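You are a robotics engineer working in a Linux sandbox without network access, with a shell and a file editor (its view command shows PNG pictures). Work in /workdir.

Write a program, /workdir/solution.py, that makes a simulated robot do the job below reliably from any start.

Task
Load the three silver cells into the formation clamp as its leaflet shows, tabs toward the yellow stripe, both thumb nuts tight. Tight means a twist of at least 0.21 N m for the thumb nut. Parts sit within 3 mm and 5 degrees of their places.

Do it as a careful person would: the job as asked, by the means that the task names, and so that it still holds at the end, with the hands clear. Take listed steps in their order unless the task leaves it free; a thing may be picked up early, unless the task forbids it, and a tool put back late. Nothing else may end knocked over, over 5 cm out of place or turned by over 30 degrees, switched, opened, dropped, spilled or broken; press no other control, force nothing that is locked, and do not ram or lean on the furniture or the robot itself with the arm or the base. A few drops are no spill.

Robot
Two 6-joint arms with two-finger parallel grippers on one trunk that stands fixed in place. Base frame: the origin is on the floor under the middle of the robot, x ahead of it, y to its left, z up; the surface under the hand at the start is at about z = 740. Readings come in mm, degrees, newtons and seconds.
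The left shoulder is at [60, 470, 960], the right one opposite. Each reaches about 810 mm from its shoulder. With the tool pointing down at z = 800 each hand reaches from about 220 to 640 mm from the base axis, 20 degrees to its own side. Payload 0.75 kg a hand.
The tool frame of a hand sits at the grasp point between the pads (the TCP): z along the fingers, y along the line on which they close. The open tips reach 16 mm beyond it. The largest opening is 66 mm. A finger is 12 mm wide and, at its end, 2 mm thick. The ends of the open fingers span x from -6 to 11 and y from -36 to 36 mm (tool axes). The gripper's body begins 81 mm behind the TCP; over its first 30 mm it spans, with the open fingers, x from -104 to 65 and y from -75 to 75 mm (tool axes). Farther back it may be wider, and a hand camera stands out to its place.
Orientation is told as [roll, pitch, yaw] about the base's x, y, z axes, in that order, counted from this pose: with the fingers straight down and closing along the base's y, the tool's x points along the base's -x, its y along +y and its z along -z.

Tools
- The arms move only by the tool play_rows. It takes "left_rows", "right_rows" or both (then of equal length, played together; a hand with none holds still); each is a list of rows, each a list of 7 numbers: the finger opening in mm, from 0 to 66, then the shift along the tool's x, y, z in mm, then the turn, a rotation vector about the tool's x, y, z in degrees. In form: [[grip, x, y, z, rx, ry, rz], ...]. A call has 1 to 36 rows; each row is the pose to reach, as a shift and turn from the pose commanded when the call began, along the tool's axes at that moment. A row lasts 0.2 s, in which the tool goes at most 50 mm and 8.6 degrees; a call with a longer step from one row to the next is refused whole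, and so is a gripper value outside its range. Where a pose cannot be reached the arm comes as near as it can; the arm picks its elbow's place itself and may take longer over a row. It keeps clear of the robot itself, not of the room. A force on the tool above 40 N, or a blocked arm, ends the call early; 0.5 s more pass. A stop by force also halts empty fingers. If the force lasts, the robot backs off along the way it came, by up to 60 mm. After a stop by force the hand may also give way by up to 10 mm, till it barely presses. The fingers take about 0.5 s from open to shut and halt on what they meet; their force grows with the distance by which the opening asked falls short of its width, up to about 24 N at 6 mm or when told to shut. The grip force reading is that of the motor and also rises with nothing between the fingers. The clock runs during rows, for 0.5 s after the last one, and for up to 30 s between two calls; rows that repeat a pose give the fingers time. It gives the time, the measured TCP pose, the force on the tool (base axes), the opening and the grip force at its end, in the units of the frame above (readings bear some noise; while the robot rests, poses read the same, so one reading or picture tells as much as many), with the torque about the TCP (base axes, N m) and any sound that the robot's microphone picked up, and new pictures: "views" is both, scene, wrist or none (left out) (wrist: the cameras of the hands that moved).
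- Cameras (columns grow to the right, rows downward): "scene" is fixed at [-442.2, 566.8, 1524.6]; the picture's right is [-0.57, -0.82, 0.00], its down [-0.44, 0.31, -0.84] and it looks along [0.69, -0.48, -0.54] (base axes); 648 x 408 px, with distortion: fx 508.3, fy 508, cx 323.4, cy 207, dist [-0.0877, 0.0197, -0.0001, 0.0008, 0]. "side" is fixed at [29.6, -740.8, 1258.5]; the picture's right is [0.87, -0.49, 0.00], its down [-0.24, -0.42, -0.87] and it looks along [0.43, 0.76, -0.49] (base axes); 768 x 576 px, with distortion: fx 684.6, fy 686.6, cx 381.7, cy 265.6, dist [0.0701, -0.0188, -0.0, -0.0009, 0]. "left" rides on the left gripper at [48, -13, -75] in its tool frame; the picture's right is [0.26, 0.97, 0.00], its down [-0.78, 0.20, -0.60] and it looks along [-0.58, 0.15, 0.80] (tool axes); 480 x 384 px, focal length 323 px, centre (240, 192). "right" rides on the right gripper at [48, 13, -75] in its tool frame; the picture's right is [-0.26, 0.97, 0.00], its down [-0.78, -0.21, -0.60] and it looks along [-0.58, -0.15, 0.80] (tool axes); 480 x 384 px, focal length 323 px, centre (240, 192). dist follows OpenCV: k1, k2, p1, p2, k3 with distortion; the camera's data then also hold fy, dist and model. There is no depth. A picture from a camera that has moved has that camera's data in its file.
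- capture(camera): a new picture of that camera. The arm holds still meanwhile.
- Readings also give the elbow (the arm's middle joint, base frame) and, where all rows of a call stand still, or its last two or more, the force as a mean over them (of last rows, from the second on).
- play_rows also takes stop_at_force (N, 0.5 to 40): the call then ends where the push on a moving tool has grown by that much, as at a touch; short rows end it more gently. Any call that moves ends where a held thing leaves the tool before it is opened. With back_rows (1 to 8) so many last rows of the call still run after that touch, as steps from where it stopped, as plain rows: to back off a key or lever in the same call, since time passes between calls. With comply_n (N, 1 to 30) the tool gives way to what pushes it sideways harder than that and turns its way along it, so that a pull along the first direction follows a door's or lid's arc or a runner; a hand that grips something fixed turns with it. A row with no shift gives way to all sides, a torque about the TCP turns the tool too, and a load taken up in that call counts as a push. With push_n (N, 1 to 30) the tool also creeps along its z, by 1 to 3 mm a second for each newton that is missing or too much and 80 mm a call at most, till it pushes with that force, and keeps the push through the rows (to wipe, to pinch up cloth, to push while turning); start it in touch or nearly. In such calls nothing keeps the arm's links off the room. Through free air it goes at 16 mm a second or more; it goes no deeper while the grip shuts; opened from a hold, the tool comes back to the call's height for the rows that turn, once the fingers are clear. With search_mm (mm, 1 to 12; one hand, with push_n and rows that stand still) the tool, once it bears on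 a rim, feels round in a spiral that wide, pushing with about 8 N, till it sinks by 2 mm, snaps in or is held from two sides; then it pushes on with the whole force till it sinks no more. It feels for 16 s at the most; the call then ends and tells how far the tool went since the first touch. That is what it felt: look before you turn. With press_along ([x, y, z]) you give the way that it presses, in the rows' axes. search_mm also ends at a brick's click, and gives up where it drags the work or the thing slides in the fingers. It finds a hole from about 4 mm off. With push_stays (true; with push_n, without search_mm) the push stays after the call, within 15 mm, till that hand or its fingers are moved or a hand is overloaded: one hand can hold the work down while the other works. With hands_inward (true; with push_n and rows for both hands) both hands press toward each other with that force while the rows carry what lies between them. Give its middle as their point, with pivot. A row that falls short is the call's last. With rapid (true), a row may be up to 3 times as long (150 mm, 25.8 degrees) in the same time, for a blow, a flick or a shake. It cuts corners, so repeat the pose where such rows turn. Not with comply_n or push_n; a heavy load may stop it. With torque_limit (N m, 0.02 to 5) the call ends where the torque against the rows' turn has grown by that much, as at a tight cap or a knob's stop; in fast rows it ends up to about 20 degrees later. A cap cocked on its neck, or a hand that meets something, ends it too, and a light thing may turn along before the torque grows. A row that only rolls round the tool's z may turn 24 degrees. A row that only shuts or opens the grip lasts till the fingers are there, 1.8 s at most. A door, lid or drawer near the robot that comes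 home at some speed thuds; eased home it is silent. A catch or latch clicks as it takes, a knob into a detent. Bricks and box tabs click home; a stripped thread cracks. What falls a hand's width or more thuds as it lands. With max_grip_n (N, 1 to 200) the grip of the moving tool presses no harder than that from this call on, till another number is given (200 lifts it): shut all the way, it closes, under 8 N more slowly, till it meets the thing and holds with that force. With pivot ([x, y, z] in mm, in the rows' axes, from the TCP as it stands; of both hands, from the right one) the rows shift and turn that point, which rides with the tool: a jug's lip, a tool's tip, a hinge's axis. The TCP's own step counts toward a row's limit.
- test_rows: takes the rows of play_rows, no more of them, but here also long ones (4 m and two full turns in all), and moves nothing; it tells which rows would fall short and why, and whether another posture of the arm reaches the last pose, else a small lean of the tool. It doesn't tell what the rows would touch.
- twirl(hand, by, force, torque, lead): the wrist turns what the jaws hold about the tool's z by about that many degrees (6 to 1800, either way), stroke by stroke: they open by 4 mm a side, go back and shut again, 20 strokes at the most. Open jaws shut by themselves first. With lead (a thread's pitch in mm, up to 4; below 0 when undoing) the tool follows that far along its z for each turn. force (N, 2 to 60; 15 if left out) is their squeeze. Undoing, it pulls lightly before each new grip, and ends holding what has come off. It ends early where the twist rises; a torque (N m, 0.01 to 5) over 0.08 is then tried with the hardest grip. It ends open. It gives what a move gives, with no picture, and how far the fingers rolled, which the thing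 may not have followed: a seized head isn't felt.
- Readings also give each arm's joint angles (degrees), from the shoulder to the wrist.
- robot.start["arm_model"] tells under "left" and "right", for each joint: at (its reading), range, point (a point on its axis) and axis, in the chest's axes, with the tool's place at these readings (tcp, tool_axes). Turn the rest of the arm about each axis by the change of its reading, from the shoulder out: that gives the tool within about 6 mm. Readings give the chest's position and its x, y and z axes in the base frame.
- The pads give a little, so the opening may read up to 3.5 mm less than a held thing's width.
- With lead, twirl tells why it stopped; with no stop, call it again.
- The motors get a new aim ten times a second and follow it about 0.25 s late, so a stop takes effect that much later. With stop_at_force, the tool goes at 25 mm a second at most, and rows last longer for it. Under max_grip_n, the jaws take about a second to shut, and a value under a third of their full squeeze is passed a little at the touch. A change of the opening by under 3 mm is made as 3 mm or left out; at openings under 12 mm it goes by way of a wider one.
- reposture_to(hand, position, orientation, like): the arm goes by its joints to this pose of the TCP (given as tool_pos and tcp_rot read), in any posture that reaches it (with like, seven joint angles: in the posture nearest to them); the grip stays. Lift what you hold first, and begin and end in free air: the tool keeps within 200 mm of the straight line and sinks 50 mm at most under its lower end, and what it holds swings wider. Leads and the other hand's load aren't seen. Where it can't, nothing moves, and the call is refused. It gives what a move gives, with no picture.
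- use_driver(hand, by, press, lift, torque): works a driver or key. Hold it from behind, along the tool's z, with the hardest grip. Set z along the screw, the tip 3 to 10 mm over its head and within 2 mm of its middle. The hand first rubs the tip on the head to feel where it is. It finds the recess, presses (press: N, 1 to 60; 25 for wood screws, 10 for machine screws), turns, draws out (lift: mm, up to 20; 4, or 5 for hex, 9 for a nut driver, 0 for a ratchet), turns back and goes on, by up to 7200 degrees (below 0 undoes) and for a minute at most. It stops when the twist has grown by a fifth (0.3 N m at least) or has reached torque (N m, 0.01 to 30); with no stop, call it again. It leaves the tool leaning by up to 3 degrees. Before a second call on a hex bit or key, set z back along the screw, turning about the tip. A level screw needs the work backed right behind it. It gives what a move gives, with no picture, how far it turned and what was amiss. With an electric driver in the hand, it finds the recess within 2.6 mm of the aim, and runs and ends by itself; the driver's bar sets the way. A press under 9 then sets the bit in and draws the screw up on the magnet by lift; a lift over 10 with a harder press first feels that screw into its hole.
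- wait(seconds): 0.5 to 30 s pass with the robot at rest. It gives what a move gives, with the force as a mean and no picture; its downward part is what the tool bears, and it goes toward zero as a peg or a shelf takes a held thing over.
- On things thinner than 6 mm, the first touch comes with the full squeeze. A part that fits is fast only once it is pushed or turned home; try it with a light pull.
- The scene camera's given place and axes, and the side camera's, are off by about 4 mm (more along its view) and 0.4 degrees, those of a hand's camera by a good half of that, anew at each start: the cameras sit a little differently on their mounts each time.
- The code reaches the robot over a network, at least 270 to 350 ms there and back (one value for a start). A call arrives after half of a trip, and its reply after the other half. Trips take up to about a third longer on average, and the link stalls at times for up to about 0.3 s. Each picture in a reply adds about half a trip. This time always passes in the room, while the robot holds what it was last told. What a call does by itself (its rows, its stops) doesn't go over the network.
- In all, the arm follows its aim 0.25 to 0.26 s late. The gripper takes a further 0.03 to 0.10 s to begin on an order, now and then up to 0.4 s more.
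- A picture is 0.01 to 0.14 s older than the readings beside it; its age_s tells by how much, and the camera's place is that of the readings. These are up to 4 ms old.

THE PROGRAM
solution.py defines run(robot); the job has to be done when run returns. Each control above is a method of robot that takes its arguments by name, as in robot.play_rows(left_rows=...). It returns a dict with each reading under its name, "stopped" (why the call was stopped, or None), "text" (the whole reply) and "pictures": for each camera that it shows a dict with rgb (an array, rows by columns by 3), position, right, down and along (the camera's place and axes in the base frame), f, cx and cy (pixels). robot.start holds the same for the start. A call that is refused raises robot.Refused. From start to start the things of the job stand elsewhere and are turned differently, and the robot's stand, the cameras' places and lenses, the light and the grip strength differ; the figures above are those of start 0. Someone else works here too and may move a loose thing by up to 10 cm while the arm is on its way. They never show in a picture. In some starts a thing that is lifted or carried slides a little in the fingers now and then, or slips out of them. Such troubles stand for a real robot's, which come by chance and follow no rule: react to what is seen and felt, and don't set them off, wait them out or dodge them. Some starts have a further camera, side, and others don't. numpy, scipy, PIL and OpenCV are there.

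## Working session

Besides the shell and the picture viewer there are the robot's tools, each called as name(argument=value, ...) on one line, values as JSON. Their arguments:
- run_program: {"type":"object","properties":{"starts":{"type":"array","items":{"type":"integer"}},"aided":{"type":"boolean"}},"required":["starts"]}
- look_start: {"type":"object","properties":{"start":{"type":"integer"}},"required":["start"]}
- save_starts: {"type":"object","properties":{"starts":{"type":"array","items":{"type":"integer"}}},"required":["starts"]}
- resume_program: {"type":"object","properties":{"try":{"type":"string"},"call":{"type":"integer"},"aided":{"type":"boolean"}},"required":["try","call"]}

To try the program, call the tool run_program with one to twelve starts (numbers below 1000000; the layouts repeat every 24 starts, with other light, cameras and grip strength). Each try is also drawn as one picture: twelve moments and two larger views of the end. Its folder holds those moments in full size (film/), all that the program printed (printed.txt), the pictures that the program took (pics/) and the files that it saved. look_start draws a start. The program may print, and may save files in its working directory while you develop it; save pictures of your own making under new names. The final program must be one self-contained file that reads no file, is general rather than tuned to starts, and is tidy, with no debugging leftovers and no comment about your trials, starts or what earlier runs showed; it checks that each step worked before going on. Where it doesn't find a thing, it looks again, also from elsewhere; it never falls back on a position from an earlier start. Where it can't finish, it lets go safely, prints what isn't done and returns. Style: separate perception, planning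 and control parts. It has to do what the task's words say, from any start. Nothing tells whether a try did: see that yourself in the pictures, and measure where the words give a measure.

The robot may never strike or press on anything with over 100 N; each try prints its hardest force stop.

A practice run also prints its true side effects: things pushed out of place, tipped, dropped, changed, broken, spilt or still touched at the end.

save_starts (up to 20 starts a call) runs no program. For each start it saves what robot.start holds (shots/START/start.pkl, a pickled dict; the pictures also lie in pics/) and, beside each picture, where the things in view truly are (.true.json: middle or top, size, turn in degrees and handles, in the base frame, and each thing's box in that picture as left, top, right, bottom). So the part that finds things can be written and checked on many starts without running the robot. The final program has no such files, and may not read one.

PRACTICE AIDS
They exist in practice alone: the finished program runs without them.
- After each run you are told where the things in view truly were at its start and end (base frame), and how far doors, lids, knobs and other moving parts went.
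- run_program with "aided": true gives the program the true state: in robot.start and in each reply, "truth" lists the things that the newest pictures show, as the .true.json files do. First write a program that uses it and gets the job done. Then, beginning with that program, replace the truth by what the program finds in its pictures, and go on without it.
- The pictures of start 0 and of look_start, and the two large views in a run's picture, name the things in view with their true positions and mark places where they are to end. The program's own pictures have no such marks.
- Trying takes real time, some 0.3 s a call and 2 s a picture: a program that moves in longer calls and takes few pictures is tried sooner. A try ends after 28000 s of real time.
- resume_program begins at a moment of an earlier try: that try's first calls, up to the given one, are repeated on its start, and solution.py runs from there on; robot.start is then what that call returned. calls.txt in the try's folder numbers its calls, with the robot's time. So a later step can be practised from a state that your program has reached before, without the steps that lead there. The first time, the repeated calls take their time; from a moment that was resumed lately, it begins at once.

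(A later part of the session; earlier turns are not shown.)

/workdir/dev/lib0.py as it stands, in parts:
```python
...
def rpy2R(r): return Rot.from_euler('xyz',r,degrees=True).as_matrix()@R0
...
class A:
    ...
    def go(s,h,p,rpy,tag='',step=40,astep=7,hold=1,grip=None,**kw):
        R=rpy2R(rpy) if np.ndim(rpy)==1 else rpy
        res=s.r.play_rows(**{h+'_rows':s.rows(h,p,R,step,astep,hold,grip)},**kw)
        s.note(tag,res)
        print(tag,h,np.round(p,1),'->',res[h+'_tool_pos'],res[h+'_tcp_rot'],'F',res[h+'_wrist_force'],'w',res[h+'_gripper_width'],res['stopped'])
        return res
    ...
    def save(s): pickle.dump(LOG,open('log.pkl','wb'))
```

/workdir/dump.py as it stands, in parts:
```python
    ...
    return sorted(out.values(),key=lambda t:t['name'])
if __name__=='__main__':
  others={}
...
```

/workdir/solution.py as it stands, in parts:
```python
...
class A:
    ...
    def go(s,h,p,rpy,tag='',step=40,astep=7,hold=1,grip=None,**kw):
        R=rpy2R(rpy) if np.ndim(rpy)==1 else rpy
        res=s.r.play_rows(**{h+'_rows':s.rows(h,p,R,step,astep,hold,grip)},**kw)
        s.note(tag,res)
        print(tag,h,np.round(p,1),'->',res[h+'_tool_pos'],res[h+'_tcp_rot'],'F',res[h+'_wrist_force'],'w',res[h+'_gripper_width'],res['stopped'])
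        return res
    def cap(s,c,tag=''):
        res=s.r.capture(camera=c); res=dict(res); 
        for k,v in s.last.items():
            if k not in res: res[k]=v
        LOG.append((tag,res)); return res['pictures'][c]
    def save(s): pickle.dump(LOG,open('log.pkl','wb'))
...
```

View /workdir/pics/m.png

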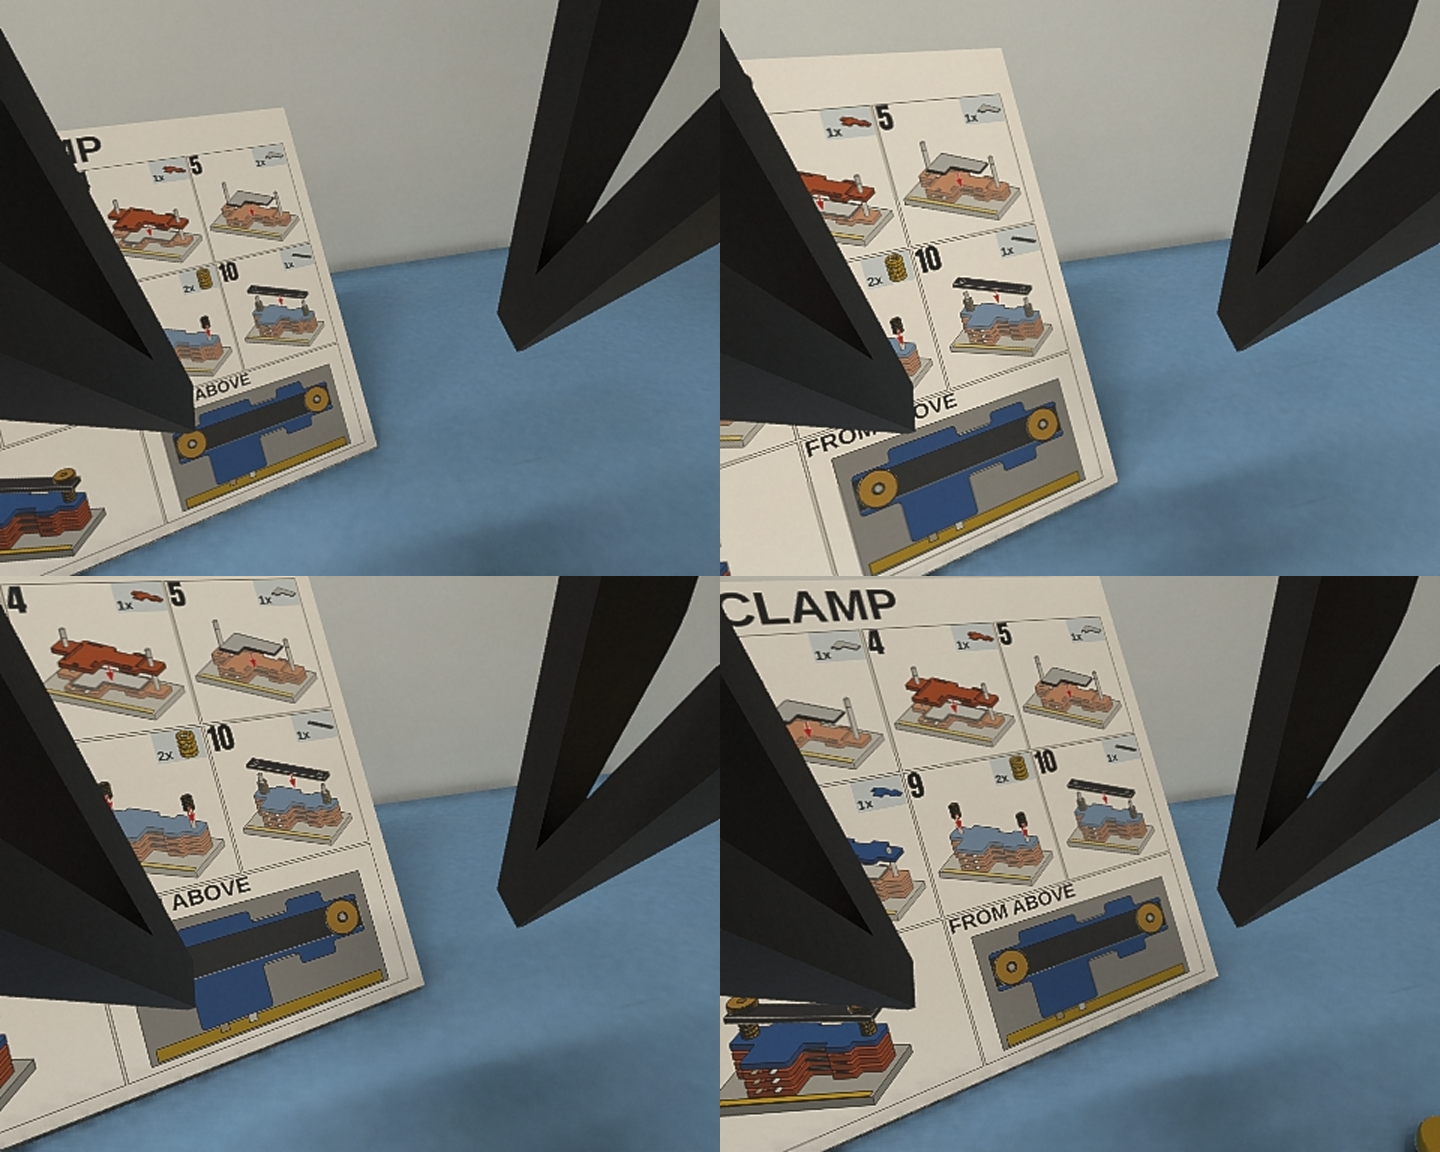

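```bash
cd /workdir; cat > dev/kin0.py <<'E'
class Kin:
    J=[0,1,3,4,5,6]
    def __init__(s,start,h):
        m=start['arm_model'][h]; c=np.array(start['chest position'],float)
        s.at=np.array(m['at'])[s.J]; s.rng=np.array(m['range'])[s.J]
        s.pt=np.array(m['point'])[s.J]+c; s.ax=np.array(m['axis'])[s.J]; s.ax/=np.linalg.norm(s.ax,axis=1)[:,None]
        U,_,V=np.linalg.svd(np.array(m['tool_axes']).T); s.R=U@V; s.p=np.array(m['tcp'])+c
        s.sh=s.pt[1]
    def fk(s,q,jac=False):
        R=np.eye(3); t=np.zeros(3); A=[];P=[]
        for i in range(6):
            A.append(R@s.ax[i]); P.append(R@s.pt[i]+t)
            Ri=Rot.from_rotvec(s.ax[i]*np.radians(q[i]-s.at[i])).as_matrix()
            t=t+R@(s.pt[i]-Ri@s.pt[i]); R=R@Ri
        p=R@s.p+t; Rt=R@s.R
        if jac: return p,Rt,np.array(A),np.array(P)
        return p,Rt
    def reach(s,p,R): return np.linalg.norm(p-200*R[:,2]-s.sh)
CAM={'left':(np.array([48,-13,-75.]),np.array([[0.26,0.97,0],[-0.78,0.20,-0.60],[-0.58,0.15,0.80]]).T),
     'right':(np.array([48,13,-75.]),np.array([[-0.26,0.97,0],[-0.78,-0.21,-0.60],[-0.58,-0.15,0.80]]).T)}
def toolR(yaw,lean_dir=0,lean=0):
    ax=np.array([np.sin(np.radians(lean_dir)),-np.cos(np.radians(lean_dir)),0])
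    return Rot.from_rotvec(ax*lean,degrees=True).as_matrix()@rpy2R([0,0,yaw])
def lookat(h,target,dist,R):
    c,C=CAM[h]; return np.array(target,float)-dist*(R@C[:,2])-R@c
E
cat dev/lib0.py dev/kin0.py > solution.py; cat >> solution.py <<'E'
def run(robot):
    a=A(robot); K={h:Kin(robot.start,h) for h in ('left','right')}
    def look(h,t,d,yaw,pitch,tag):
        R=rpy2R([0,pitch,yaw]); p=lookat(h,t,d,R)
        if K[h].reach(p,R)>600: print(tag,'unreach',K[h].reach(p,R)); return
        assert p[2]>785
        a.go(h,p,R,tag,hold=2,views='wrist')
    try:
        look('left',[357,185,755],300,0,20,'car0')
        look('left',[357,185,755],200,0,30,'car1')
        look('left',[357,185,755],150,0,30,'car2')
        look('left',[357,225,755],125,0,30,'car3')
        look('left',[357,145,755],125,0,30,'car4')
        look('left',[357,185,755],170,0,0,'car5')
        look('left',[357,185,755],180,0,-20,'car6')
        look('left',[357,185,755],180,-90,0,'car7')
        look('left',[357,185,755],200,-60,-10,'car8')
        look('left',[471,-30,780],300,-60,-10,'base0')
        look('left',[471,44,830],170,-60,-20,'base1')
        a.go('left',[330,300,1000],[0,0,0],'park')
        look('right',[346,-205,758],300,0,20,'cell0')
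        look('right',[346,-205,758],180,0,30,'cell1')
        look('right',[346,-205,758],130,0,30,'cell2')
        look('right',[346,-205,758],150,0,0,'cell3')
        look('right',[346,-205,758],170,0,-20,'cell4')
        look('right',[335,-339,760],130,0,0,'spr0')
        look('right',[335,-339,760],150,0,-20,'spr1')
        look('right',[469,-335,755],135,0,0,'nut0')
        look('right',[469,-335,755],150,0,-20,'nut1')
        look('right',[469,-335,755],130,0,25,'nut2')
        look('right',[454,-205,758],250,45,0,'cell5')
        look('right',[471,-30,770],280,45,0,'base2')
        look('right',[471,-30,770],260,90,0,'base3')
        look('right',[471,-104,835],150,45,-25,'base4')
        look('right',[471,-30,770],260,0,0,'base5')
        look('right',[585,-30,755],300,30,-10,'plate0')
        look('right',[340,-30,755],250,0,0,'bar0')
        look('right',[340,-30,755],170,0,0,'bar1')
    finally: a.save()
E
```

```text
(no output)
```

run_program(starts=[11])

```text
start 11: the program crashed; ended at 45 s after 20 calls; force stops 0; side effects: none; picture: runs/004_start11/film.png
truly, at the start (base frame, mm): cell carrier middle [357.0, 185.0, 754.0], turned -90.0 degrees; bare pouch cell middle [346.0, -205.0, 758.0], turned -90.0 degrees; cell carrier middle [465.0, 185.0, 754.0], turned -90.0 degrees; bare pouch cell middle [454.0, -205.0, 758.0], turned -90.0 degrees; cell carrier middle [573.0, 185.0, 754.0], turned -90.0 degrees; bare pouch cell middle [562.0, -205.0, 758.0], turned -90.0 degrees; pressure plate middle [585.0, -30.0, 752.0], turned -90.0 degrees; die spring middle [335.0, -339.0, 760.0], turned -123.0 degrees; die spring middle [398.0, -117.0, 760.0], turned 74.0 degrees; bridge bar middle [340.0, -30.0, 752.0],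 turned -90.0 degrees; thumb nut middle [469.0, -335.0, 755.0], turned 178.0 degrees; thumb nut middle [594.0, -342.0, 755.0], turned -25.0 degrees; clamp base middle [471.0, -30.0, 800.0], turned -90.0 degrees; clamp kit board middle [465.0, -30.0, 748.0], turned -90.0 degrees; work t-shirt middle [484.0, -494.0, 786.0], its own corners (two of the hem, then the upper outer ends) [[442.0, -591.0, 742.0], [460.0, -560.0, 741.0], [523.0, -591.0, 770.0], [510.0, -589.0, 744.0]], the middle of its top edge [506.0, -435.0, 819.0], 12% lying open
truly, at the end (base frame, mm): cell carrier middle [357.0, 185.0, 754.0], turned -90.0 degrees; bare pouch cell middle [346.0, -205.0, 758.0], turned -90.0 degrees; cell carrier middle [465.0, 185.0, 754.0], turned -90.0 degrees; bare pouch cell middle [454.0, -205.0, 758.0], turned -90.0 degrees; cell carrier middle [573.0, 185.0, 754.0], turned -90.0 degrees; bare pouch cell middle [562.0, -205.0, 758.0], turned -90.0 degrees; pressure plate middle [585.0, -30.0, 752.0], turned -90.0 degrees; die spring middle [335.0, -339.0, 760.0], turned -123.0 degrees; die spring middle [398.0, -117.0, 760.0], turned 74.0 degrees; bridge bar middle [340.0, -30.0, 752.0], turned -90.0 degrees; thumb nut middle [469.0, -335.0, 755.0], turned 178.0 degrees; thumb nut middle [594.0, -342.0, 755.0], turned -25.0 degrees; work t-shirt middle [484.0, -494.0, 786.0], its own corners (two of the hem, then the upper outer ends) [[442.0, -591.0, 742.0], [460.0, -560.0, 741.0], [523.0, -591.0, 770.0], [510.0, -589.0, 744.0]], the middle of its top edge [506.0, -435.0, 819.0], 12% lying open; clamp kit board middle [465.0, -30.0, 748.0], turned -90.0 degrees; clamp base middle [471.0, -30.0, 800.0], turned -90.0 degrees; knurled nut middle [592.0, 450.0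, 795.0], turned -90.0 degrees
t [340.6 168.  862.6] -> [337.8, 170.5, 862.7] [0.5, 30.4, 0.4] F [-10.5, 7.1, 0.8] w 65.9 None
car2 left [345.7 175.5 813.5] -> [348.6, 174.4, 812.1] [0.0, 30.3, -0.2] F [-8.6, 6.2, 2.9] w 65.9 None
car3 left [348.3 219.2 788.9] -> [347.5, 216.8, 783.1] [0.0, 30.6, 0.0] F [9.2, -7.2, -5.7] w 65.9 None
car4 left [348.3 139.2 788.9] -> [349.2, 142.9, 794.6] [-0.3, 29.1, -0.5] F [-9.1, 8.2, 1.8] w 65.9 None
car5 left [306.4 172.5 816. ] -> [307.8, 171.3, 811.9] [0.2, 0.4, 0.4] F [7.2, -6.0, -4.1] w 65.9 None
car6 left [280.4 171.  800.5] -> [281.0, 169.9, 799.8] [0.6, -20.4, -0.1] F [4.7, -7.6, -4.6] w 65.9 None
car7 left [343.  241.4 824. ] -> [337.6, 240.6, 828.1] [-0.2, -0.9, -89.9] F [-7.6, 4.6, 1.8] w 65.9 None
car8 left [301.4 247.3 826.9] -> [305.5, 249.2, 824.3] [0.0, -9.8, -60.2] F [7.2, -4.3, -2.8] w 65.9 None
base0 left [366.9  86.3 920.6] -> [366.6, 88.5, 920.2] [0.2, -9.7, -60.3] F [-7.0, 9.3, -1.1] w 65.9 None
base1 left [426.  97. 870.] -> [425.7, 93.7, 878.0] [0.0, -20.7, -59.6] F [0.5, -1.4, 3.2] w 65.9 None
park left [ 330  300 1000] -> [331.1, 298.6, 994.7] [0.1, 0.3, -0.8] F [7.6, -4.7, 0.3] w 65.9 None
cell0 right [ 284.  -173.   956.1] -> [284.0, -172.9, 963.0] [0.4, 19.4, 0.1] F [-0.1, 0.5, 2.9] w 65.9 None
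cell1 right [ 331.7 -191.   846. ] -> [327.2, -189.9, 842.4] [-0.6, 30.6, 0.0] F [-7.7, -5.1, 1.2] w 65.9 None
cell2 right [ 336.8 -198.5  796.8] -> [339.7, -196.9, 798.3] [0.6, 29.8, 0.2] F [-0.5, 0.2, 3.8] w 65.9 None
cell3 right [ 307.  -195.5  803. ] -> [307.8, -198.8, 796.7] [-0.4, 0.8, -0.2] F [6.7, 6.0, -4.7] w 65.9 None
cell4 right [ 277.6 -192.5  798. ] -> [278.8, -193.6, 799.0] [-0.4, -20.7, -0.1] F [5.1, 5.0, -4.2] w 65.9 None
spr0 right [ 307.6 -332.5  789. ] -> [303.4, -327.0, 787.5] [0.9, 0.4, 0.3] F [2.5, 3.0, -4.3] w 65.9 None
spr1 right [ 283.  -329.5  788.9] -> [287.5, -331.5, 789.9] [-0.3, -20.1, -0.2] F [6.3, 3.2, -2.1] w 65.9 None
nut0 right [ 438.7 -327.8  788. ] -> [431.7, -326.4, 787.9] [0.5, 0.1, 0.2] F [-7.8, -2.3, 3.0] w 65.9 None
Traceback (most recent call last):
  File "solution.py", line 85, in run
    look('right',[469,-335,755],150,0,-20,'nut1')
    ~~~~^^^^^^^^^^^^^^^^^^^^^^^^^^^^^^^^^^^^^^^^^
  File "solution.py", line 62, in look
    assert p[2]>785
           ^^^^^^^^
AssertionError
```

```bash
cd /workdir; cat > dev/mont.py <<'E'
import pickle,sys,cv2,numpy as np
def pics(run):
    L=pickle.load(open(run+'/log.pkl','rb')); out={}
    for tag,r in L:
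        for c,p in r.get('pictures',{}).items():
            if c in('left','right') : out[tag]=(c,p,r)
            out[tag+':'+c]=(c,p,r)
    return out
def mont(ims,cols,name='pics/m.png'):
    h=max(i.shape[0] for i in ims); w=max(i.shape[1] for i in ims)
    ims=[cv2.copyMakeBorder(i,0,h-i.shape[0],0,w-i.shape[1],cv2.BORDER_CONSTANT) for i in ims]
    while len(ims)%cols: ims.append(np.zeros_like(ims[0]))
    cv2.imwrite(name,np.vstack([np.hstack(ims[i:i+cols]) for i in range(0,len(ims),cols)]))
if __name__=='__main__':
    P=pics(sys.argv[1]); cols=int(sys.argv[2]); k=float(sys.argv[3]); ims=[]
    for t in sys.argv[4:]:
        im=cv2.resize(np.ascontiguousarray(P[t][1]['rgb'][:,:,::-1]),None,fx=k,fy=k,interpolation=cv2.INTER_CUBIC)
        cv2.putText(im,t,(4,16),0,0.55,(0,255,255),1); ims.append(im)
    mont(ims,cols)
E
python3 dev/mont.py runs/004_start11 3 1 car0 car1 car2 car5 car6 car7 car8 base0 base1
python3 - <<'E'
s=open('/workdir/solution.py').read()
s=s.replace("assert p[2]>785","if p[2]<783: print(tag,'low'); return")
import re
lines=s.split('\n'); out=[]
for l in lines:
    if re.search(r"'(car\d|base0|base1|cell[0-4]|spr\d|nut0)'",l): continue
    out.append(l.replace("150,0,-20,'nut1'","165,0,-20,'nut1'").replace("print(tag,h,np.round(p,1)","if 0: print(tag,h,np.round(p,1)"))
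s='\n'.join(out).replace("        look('right',[469,-335,755],165","        a.go('right',[400,-330,900],[0,0,0])\n        look('right',[469,-335,755],165")
s=s.replace("        look('right',[454,-205,758],250","        a.go('right',[430,-330,900],[0,0,0])\n        look('right',[454,-205,758],250")
s=s.replace("        look('right',[471,-30,770],260,0,0","        a.go('right',[350,-130,920],[0,0,20])\n        look('right',[471,-30,770],260,0,0")
open('/workdir/solution.py','w').write(s)
E
```

```text
(no output)
```

View /workdir/pics/m.png

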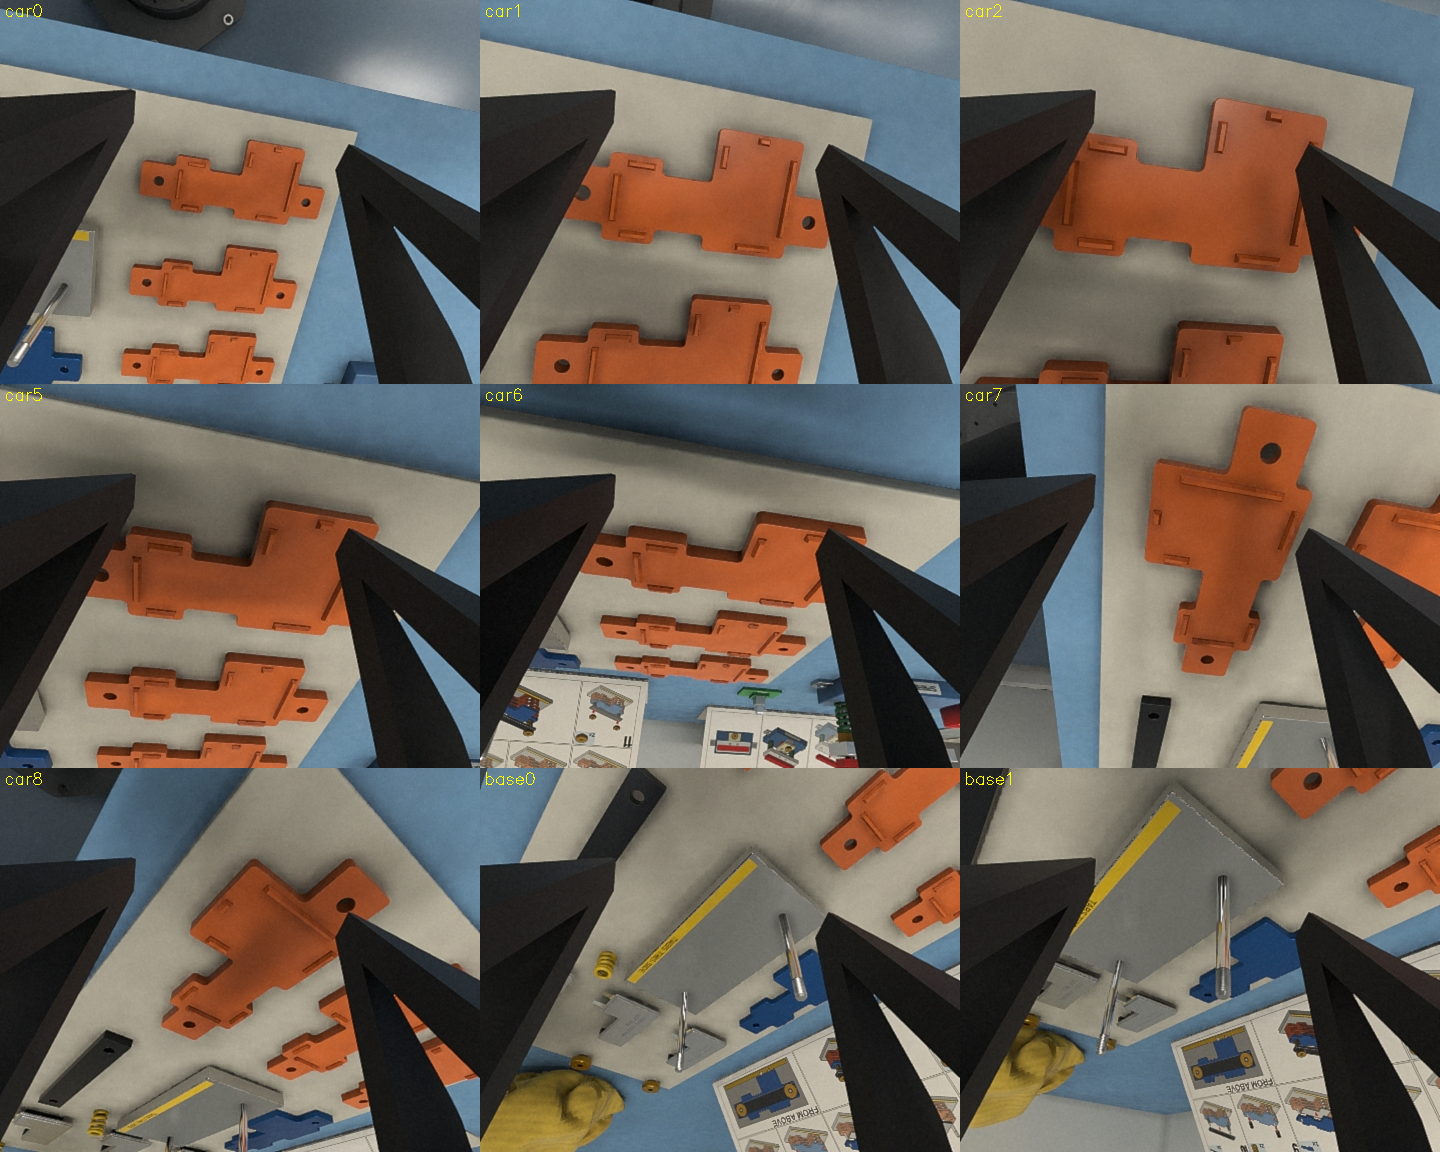

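run_program(starts=[11])

```text
start 11: the program ran to its end; ended at 33 s after 14 calls; force stops 0; side effects: none; picture: runs/005_start11/film.png
truly, at the start (base frame, mm): cell carrier middle [357.0, 185.0, 754.0], turned -90.0 degrees; bare pouch cell middle [346.0, -205.0, 758.0], turned -90.0 degrees; cell carrier middle [465.0, 185.0, 754.0], turned -90.0 degrees; bare pouch cell middle [454.0, -205.0, 758.0], turned -90.0 degrees; cell carrier middle [573.0, 185.0, 754.0], turned -90.0 degrees; bare pouch cell middle [562.0, -205.0, 758.0], turned -90.0 degrees; pressure plate middle [585.0, -30.0, 752.0], turned -90.0 degrees; die spring middle [335.0, -339.0, 760.0], turned -123.0 degrees; die spring middle [398.0, -117.0, 760.0], turned 74.0 degrees; bridge bar middle [340.0, -30.0, 752.0], turned -90.0 degrees; thumb nut middle [469.0, -335.0, 755.0], turned 178.0 degrees; thumb nut middle [594.0, -342.0, 755.0], turned -25.0 degrees; clamp base middle [471.0, -30.0, 800.0], turned -90.0 degrees; clamp kit board middle [465.0, -30.0, 748.0], turned -90.0 degrees; work t-shirt middle [484.0, -494.0, 786.0], its own corners (two of the hem, then the upper outer ends) [[442.0, -591.0, 742.0], [460.0, -560.0, 741.0], [523.0, -591.0, 770.0], [510.0, -589.0, 744.0]], the middle of its top edge [506.0, -435.0, 819.0], 12% lying open
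truly, at the end (base frame, mm): cell carrier middle [357.0, 185.0, 754.0], turned -90.0 degrees; bare pouch cell middle [346.0, -205.0, 758.0], turned -90.0 degrees; cell carrier middle [465.0, 185.0, 754.0], turned -90.0 degrees; bare pouch cell middle [454.0, -205.0, 758.0], turned -90.0 degrees; cell carrier middle [573.0, 185.0, 754.0], turned -90.0 degrees; bare pouch cell middle [562.0, -205.0, 758.0], turned -90.0 degrees; pressure plate middle [585.0, -30.0, 752.0], turned -90.0 degrees; die spring middle [335.0, -339.0, 760.0], turned -123.0 degrees; die spring middle [398.0, -117.0, 760.0], turned 74.0 degrees; bridge bar middle [340.0, -30.0, 752.0], turned -90.0 degrees; thumb nut middle [469.0, -335.0, 755.0], turned 178.0 degrees; thumb nut middle [594.0, -342.0, 755.0], turned -25.0 degrees; clamp kit board middle [465.0, -30.0, 748.0], turned -90.0 degrees; clamp base middle [471.0, -30.0, 800.0], turned -90.0 degrees; knurled nut middle [592.0, 450.0, 795.0], turned -90.0 degrees; keeper plate middle [610.0, 450.0, 784.0], turned -90.0 degrees
```

```bash
cd /workdir; cat runs/005_start11/printed.txt; python3 dev/mont.py runs/004_start11 3 1 cell1 cell2 cell3 cell4 spr0 nut0; cp pics/m.png pics/m1.png; python3 dev/mont.py runs/005_start11 3 1 nut1 base2 base3 base4 plate0 bar1; python3 -c "
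import cv2,numpy as np
cv2.imwrite('pics/m.png',np.vstack([cv2.imread('pics/m1.png'),cv2.imread('pics/m.png')]))"
```

```text
(no output)
```

View /workdir/pics/m.png

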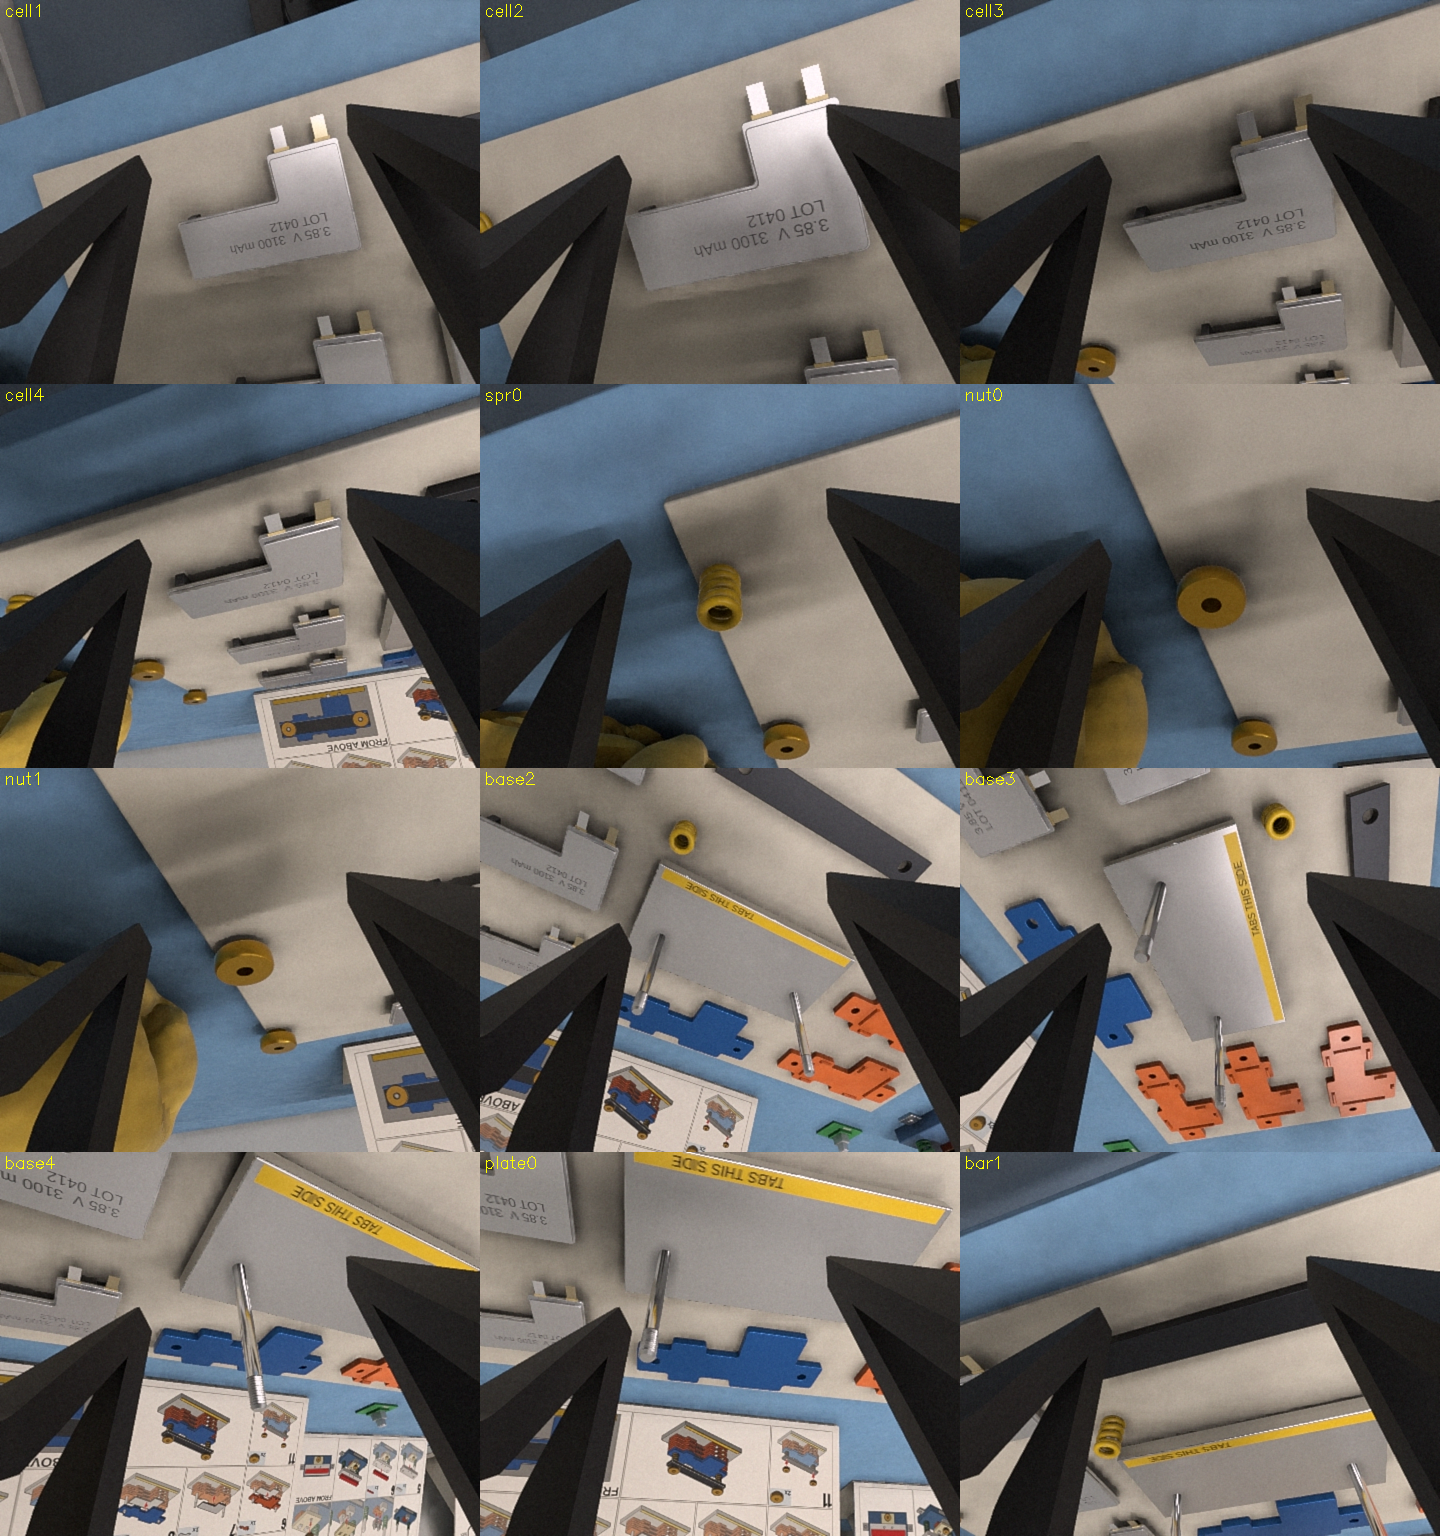

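```bash
cd /workdir; cat > dev/geo.py <<'E'
import numpy as np, cv2, pickle, sys
sys.path.insert(0,'/workdir/dev')
from mont import pics, mont
from scipy.spatial.transform import Rotation as Rot
from scipy.optimize import least_squares
def campose(p):
    R=np.array([p['right'],p['down'],p['along']]).T; U,_,V=np.linalg.svd(R)
    return U@V,np.array(p['position'],float)
def proj(X,R,t,f=322.7,c=(239.5,191.5)):
    x=(np.asarray(X,float)-t)@R; return x[...,:2]/x[...,2:]*f+c
def back(uv,R,t,z,f=322.7,c=(239.5,191.5)):
    uv=np.atleast_2d(uv); d=np.c_[(uv-c)/f,np.ones(len(uv))]@R.T
    return t+d*((z-t[2])/d[:,2])[:,None]
def ortho(img,R,t,z,x0,x1,y0,y1,k=5,grid=10):
    # picture right = +y, down = +x
    ys=np.arange(y0,y1,1/k); xs=np.arange(x0,x1,1/k)
    Y,X=np.meshgrid(ys,xs); uv=proj(np.dstack([X,Y,np.full_like(X,z)]),R,t).astype(np.float32)
    o=cv2.remap(np.ascontiguousarray(img[:,:,::-1]),uv[...,0],uv[...,1],cv2.INTER_CUBIC)
    if grid:
        for x in range(int(np.ceil(x0/grid))*grid,int(x1),grid):
            r=int(round((x-x0)*k)); o[r,::3]=(255,255,255); cv2.putText(o,str(x),(0,r),0,0.35,(0,0,0),1)
        for y in range(int(np.ceil(y0/grid))*grid,int(y1),grid):
            r=int(round((y-y0)*k)); o[::3,r]=(255,255,255); cv2.putText(o,str(y),(r,10),0,0.35,(0,0,0),1)
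    return o
def pnp(X,uv,R,t):
    def f(v): return (proj(X,Rot.from_rotvec(v[:3]).as_matrix()@R,t+v[3:])-uv).ravel()
    s=least_squares(f,np.zeros(6)); v=s.x
    return Rot.from_rotvec(v[:3]).as_matrix()@R,t+v[3:],v,s.fun
E
python3 - <<'E'
import sys; sys.path.insert(0,'dev')
from geo import *
P=pics('runs/004_start11')
im=cv2.resize(np.ascontiguousarray(P['car0'][1]['rgb'][:,:,::-1]),None,fx=3,fy=3,interpolation=cv2.INTER_CUBIC)
cv2.imwrite('pics/m.png',im[300:,:1200])
R,t=campose(P['car0'][1])
print(proj([[295,290,748],[635,290,748],[295,0,748],[423,65,760],[519,65,760]],R,t)*3-[0,300])
E
```

```text
[[1087.01790967  155.0035104 ]
 [ 802.42714558  948.26322531]
 [ 119.74622888  -84.96946696]
 [ 293.52668509  398.37626561]
 [ 258.67119464  655.36508184]]
```

View /workdir/pics/m.png

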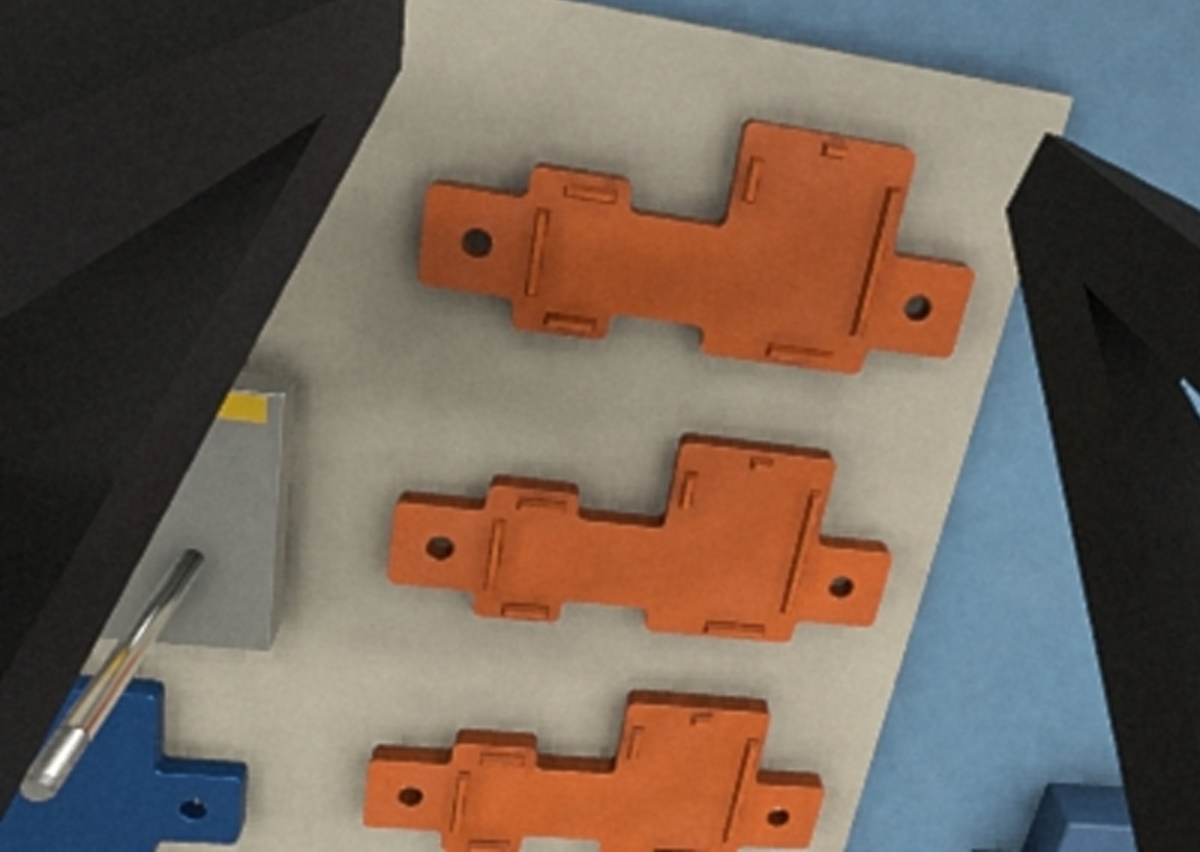

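```bash
cd /workdir; python3 - <<'E'
import sys; sys.path.insert(0,'dev')
from geo import *
P=pics('runs/004_start11')
R,t=campose(P['car0'][1])
uv=(np.array([[1072,97],[286,393],[272,648],[477,242],[917,307],[440,547],[841,587],[409,796],[778,817]])+[0.5,300.5])/3-0.5
def f(v):
    a,b=v[6:8]
    X=[[295,290,748],[423,65,760],[519,65,760]]+[[x+a,185+s*b,756] for x in (357,465,573) for s in (-1,1)]
    return (proj(X,Rot.from_rotvec(v[:3]).as_matrix()@R,t+v[3:6])-uv).ravel()
s=least_squares(f,[0,0,0,0,0,0,12,70]); print(np.degrees(s.x[:3]),s.x[3:],s.fun.round(1))
R=Rot.from_rotvec(s.x[:3]).as_matrix()@R; t=t+s.x[3:6]
a,b=s.x[6:]
P1=P['car1'][1]; R1,t1=campose(P1)
R1=Rot.from_rotvec(s.x[:3]).as_matrix()@R1; t1=t1+s.x[3:6]
R1,t1,v,r=pnp([[295,290,748],[357+a,185+b,756],[357+a,185-b,756],[465+a,185+b,756],[465+a,185-b,756]],np.array([[871.5-480,120.5],[808-480,222.5],[582-480,192],[778.5-480,374],[562-480,366]]),R1,t1)
print(v,r)
o=ortho(P['car0'][1]['rgb'],R,t-[357,185,0],756,-50,50,-95,95,7)
o1=ortho(P1['rgb'],R1,t1-[357,185,0],756,-50,50,-95,95,7)
cv2.imwrite('pics/m.png',np.vstack([o[40:660],o1[40:660]]))
E
```

```text
[ 1.9303477  -1.37962324 -3.25832513] [ 0.68435433  0.96641958 -2.81389379 11.02012776 69.9774736 ] [ 0.3  0.4  0.3 -0.5 -0.1  0.2 -0.4 -0.  -0.1 -0.1 -0.1  0.2 -0.1 -0.3
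  0.4  0.2 -0.  -0.1]
[-0.00332039  0.01729922 -0.00646299  0.01900132 -0.48789389  1.17760739] [ 0.14676699 -0.24815026 -0.06630825 -0.41549703  0.39993471  0.22497085
 -0.55524265  0.25036922 -0.00573172  0.1521015 ]
```

View /workdir/pics/m.png

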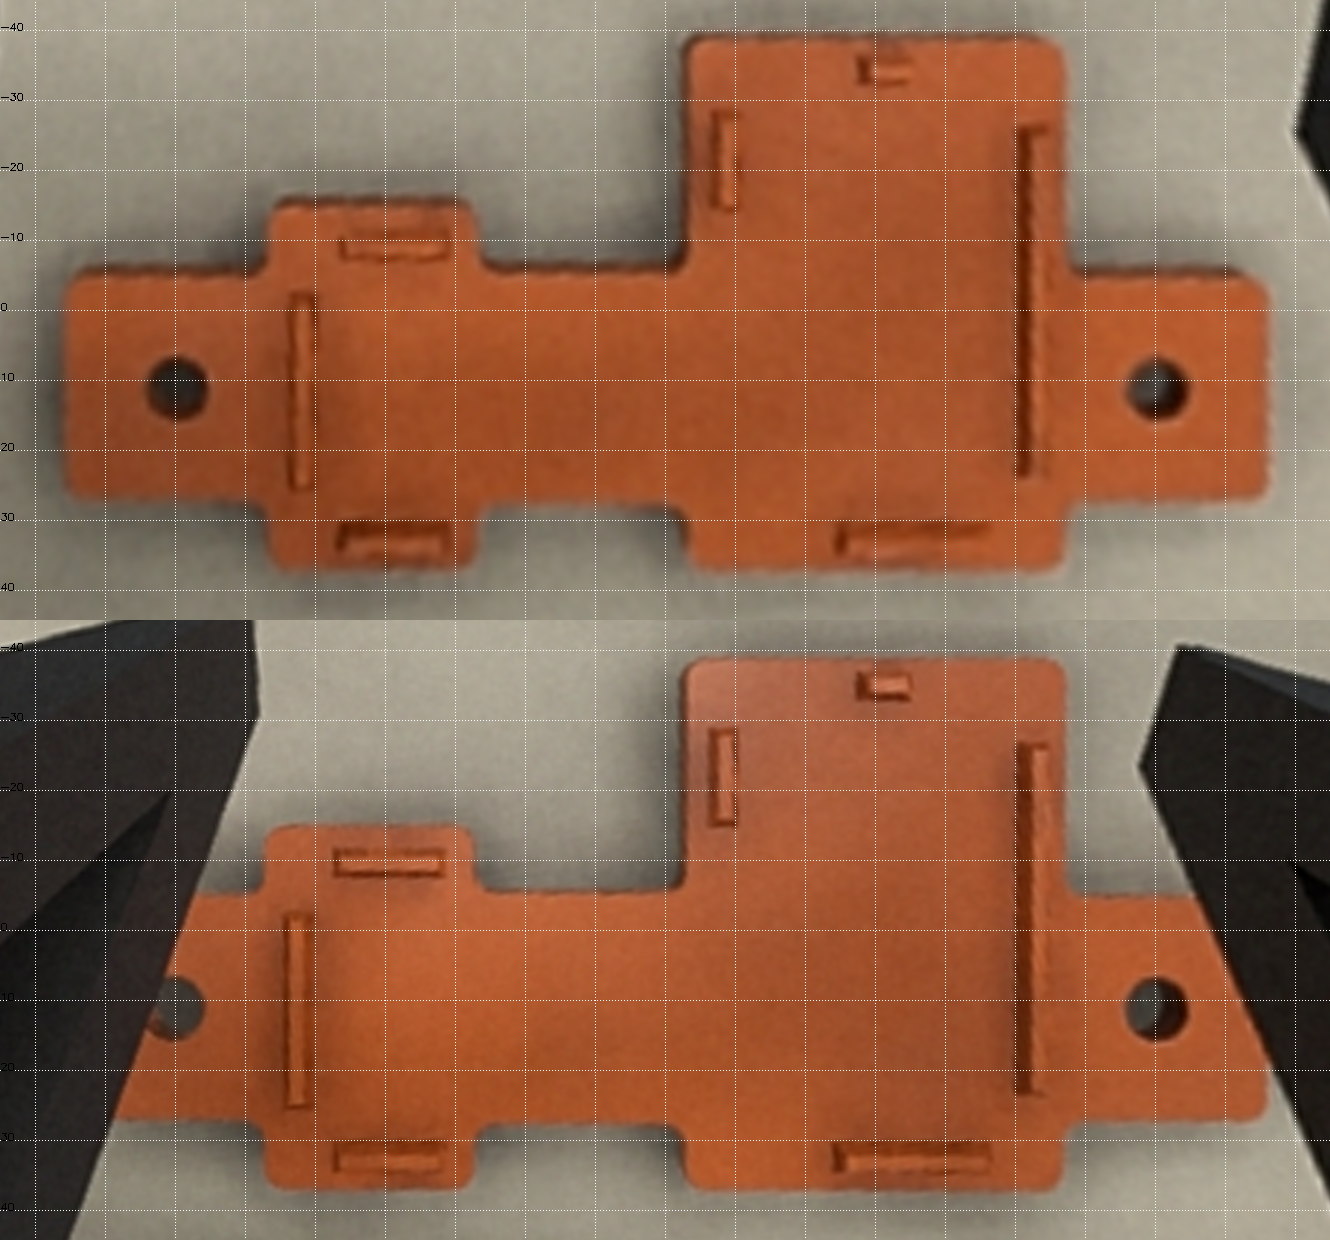

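```bash
mkdir -p /workdir/src; cd /workdir; cat > src/a_geometry.py <<'E'
import itertools
from dataclasses import dataclass, field

import cv2
import numpy as np
from scipy.spatial.transform import Rotation

# ======================================================================
# Geometry (millimetres; poses are 4 x 4 matrices)
# ======================================================================

UP = np.array([0.0, 0.0, 1.0])
FINGERS_DOWN = np.diag([-1.0, 1.0, -1.0])


def pose(position=(0, 0, 0), axes=None):
    out = np.eye(4)
    out[:3, 3] = position
    if axes is not None:
        out[:3, :3] = axes
    return out


def inverse(frame):
    return pose(-frame[:3, :3].T @ frame[:3, 3], frame[:3, :3].T)


def apply(frame, points):
    return np.asarray(points, float) @ frame[:3, :3].T + frame[:3, 3]


def unit(vector):
    vector = np.asarray(vector, float)
    return vector / (np.linalg.norm(vector, axis=-1, keepdims=True) + 1e-12)


def rotation(vector):
    """Rotation matrix of a rotation vector in radians."""
    return cv2.Rodrigues(np.asarray(vector, float))[0]


def rotation_vector(matrix):
    return Rotation.from_matrix(matrix).as_rotvec()


def turn(axis, degrees):
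    return rotation(unit(axis) * np.radians(degrees))


def orthonormal(matrix):
    left, _, right = np.linalg.svd(matrix)
    return left @ right


def swing(source, target):
    """Smallest rotation that takes one direction to another."""
    axis = np.cross(source, target)
    return rotation(unit(axis) * np.arctan2(np.linalg.norm(axis), np.dot(source, target)))


def angle_between(first, second):
    return np.degrees(np.arccos(np.clip(np.dot(unit(first), unit(second)), -1, 1)))


def flat_pose(x, y, z, yaw=0.0):
    return pose((x, y, z), turn(UP, yaw))


def yaw_of(frame):
    return np.degrees(np.arctan2(frame[1, 0] - frame[0, 1], frame[0, 0] + frame[1, 1]))


def tilt_of(frame):
    return angle_between(frame[:3, 2], UP)


def raised(frame, height):
    return pose((0, 0, height)) @ frame


def nudged(frame, step):
    """The frame shifted by step[:3] and turned about its origin by step[3:], in outer axes."""
    return pose(frame[:3, 3] + step[:3], rotation(step[3:]) @ frame[:3, :3])


def difference(frame, reference):
    """The step for which nudged(reference, step) is the frame."""
    return np.r_[frame[:3, 3] - reference[:3, 3],
                 rotation_vector(frame[:3, :3] @ reference[:3, :3].T)]


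def gap(frame, reference):
    """Distance in mm and angle in degrees between two frames."""
    step = difference(frame, reference)
    return np.linalg.norm(step[:3]), np.degrees(np.linalg.norm(step[3:]))


def skew(v):
    return np.array([[0, -v[2], v[1]], [v[2], 0, -v[0]], [-v[1], v[0], 0.0]])


def information(shift, degrees):
    """Inverse covariance of a pose from its spreads along and about the three axes."""
    spread = np.r_[np.broadcast_to(shift, 3), np.radians(np.broadcast_to(degrees, 3))]
    return np.diag(1 / spread ** 2)


E
cat > dev/trk0.py <<'E'
exec(open('/workdir/src/a_geometry.py').read())
import pickle,sys
sys.path.insert(0,'/workdir/dev')
from mont import pics, mont
def rounded(c,r):
    c=np.array(c,float); out=[]
    for a,b,d in zip(np.roll(c,1,0),c,np.roll(c,-1,0)):
        u,v=unit(a-b),unit(d-b); m=b+r*(u+v)
        out+=[m-r*(v*np.cos(t)+u*np.sin(t)) for t in np.linspace(0,np.pi/2,4)] if r else [b]
    return np.array(out)
def rect(x0,x1,y0,y1): return [(x0,y0),(x1,y0),(x1,y1),(x0,y1)]
def circle(x,y,r,n=32): t=np.arange(n)*2*np.pi/n; return np.c_[x+r*np.cos(t),y+r*np.sin(t)]
CAR=[(-16,-86),(16,-86),(16,-57),(26,-57),(26,-27),(16.5,-27),(16.5,3),(26,3),(26,57),(16,57),(16,86),(-16,86),(-16,57),(-50,57),(-50,3),(-16.5,3),(-16.5,-27),(-26,-27),(-26,-57),(-16,-57)]
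E
python3 - <<'E'
import sys; sys.path.insert(0,'dev')
from geo import *
P=pics('runs/005_start11'); Q=pics('runs/004_start11')
ims=[]
for t,PP,box in (('base4',P,(150,0,400,290)),('base1',Q,(150,0,400,290))):
    x0,y0,x1,y1=box
    ims.append(cv2.resize(np.ascontiguousarray(PP[t][1]['rgb'][y0:y1,x0:x1,::-1]),None,fx=3,fy=3,interpolation=cv2.INTER_CUBIC))
mont(ims,2)
E
```

```text
(no output)
```

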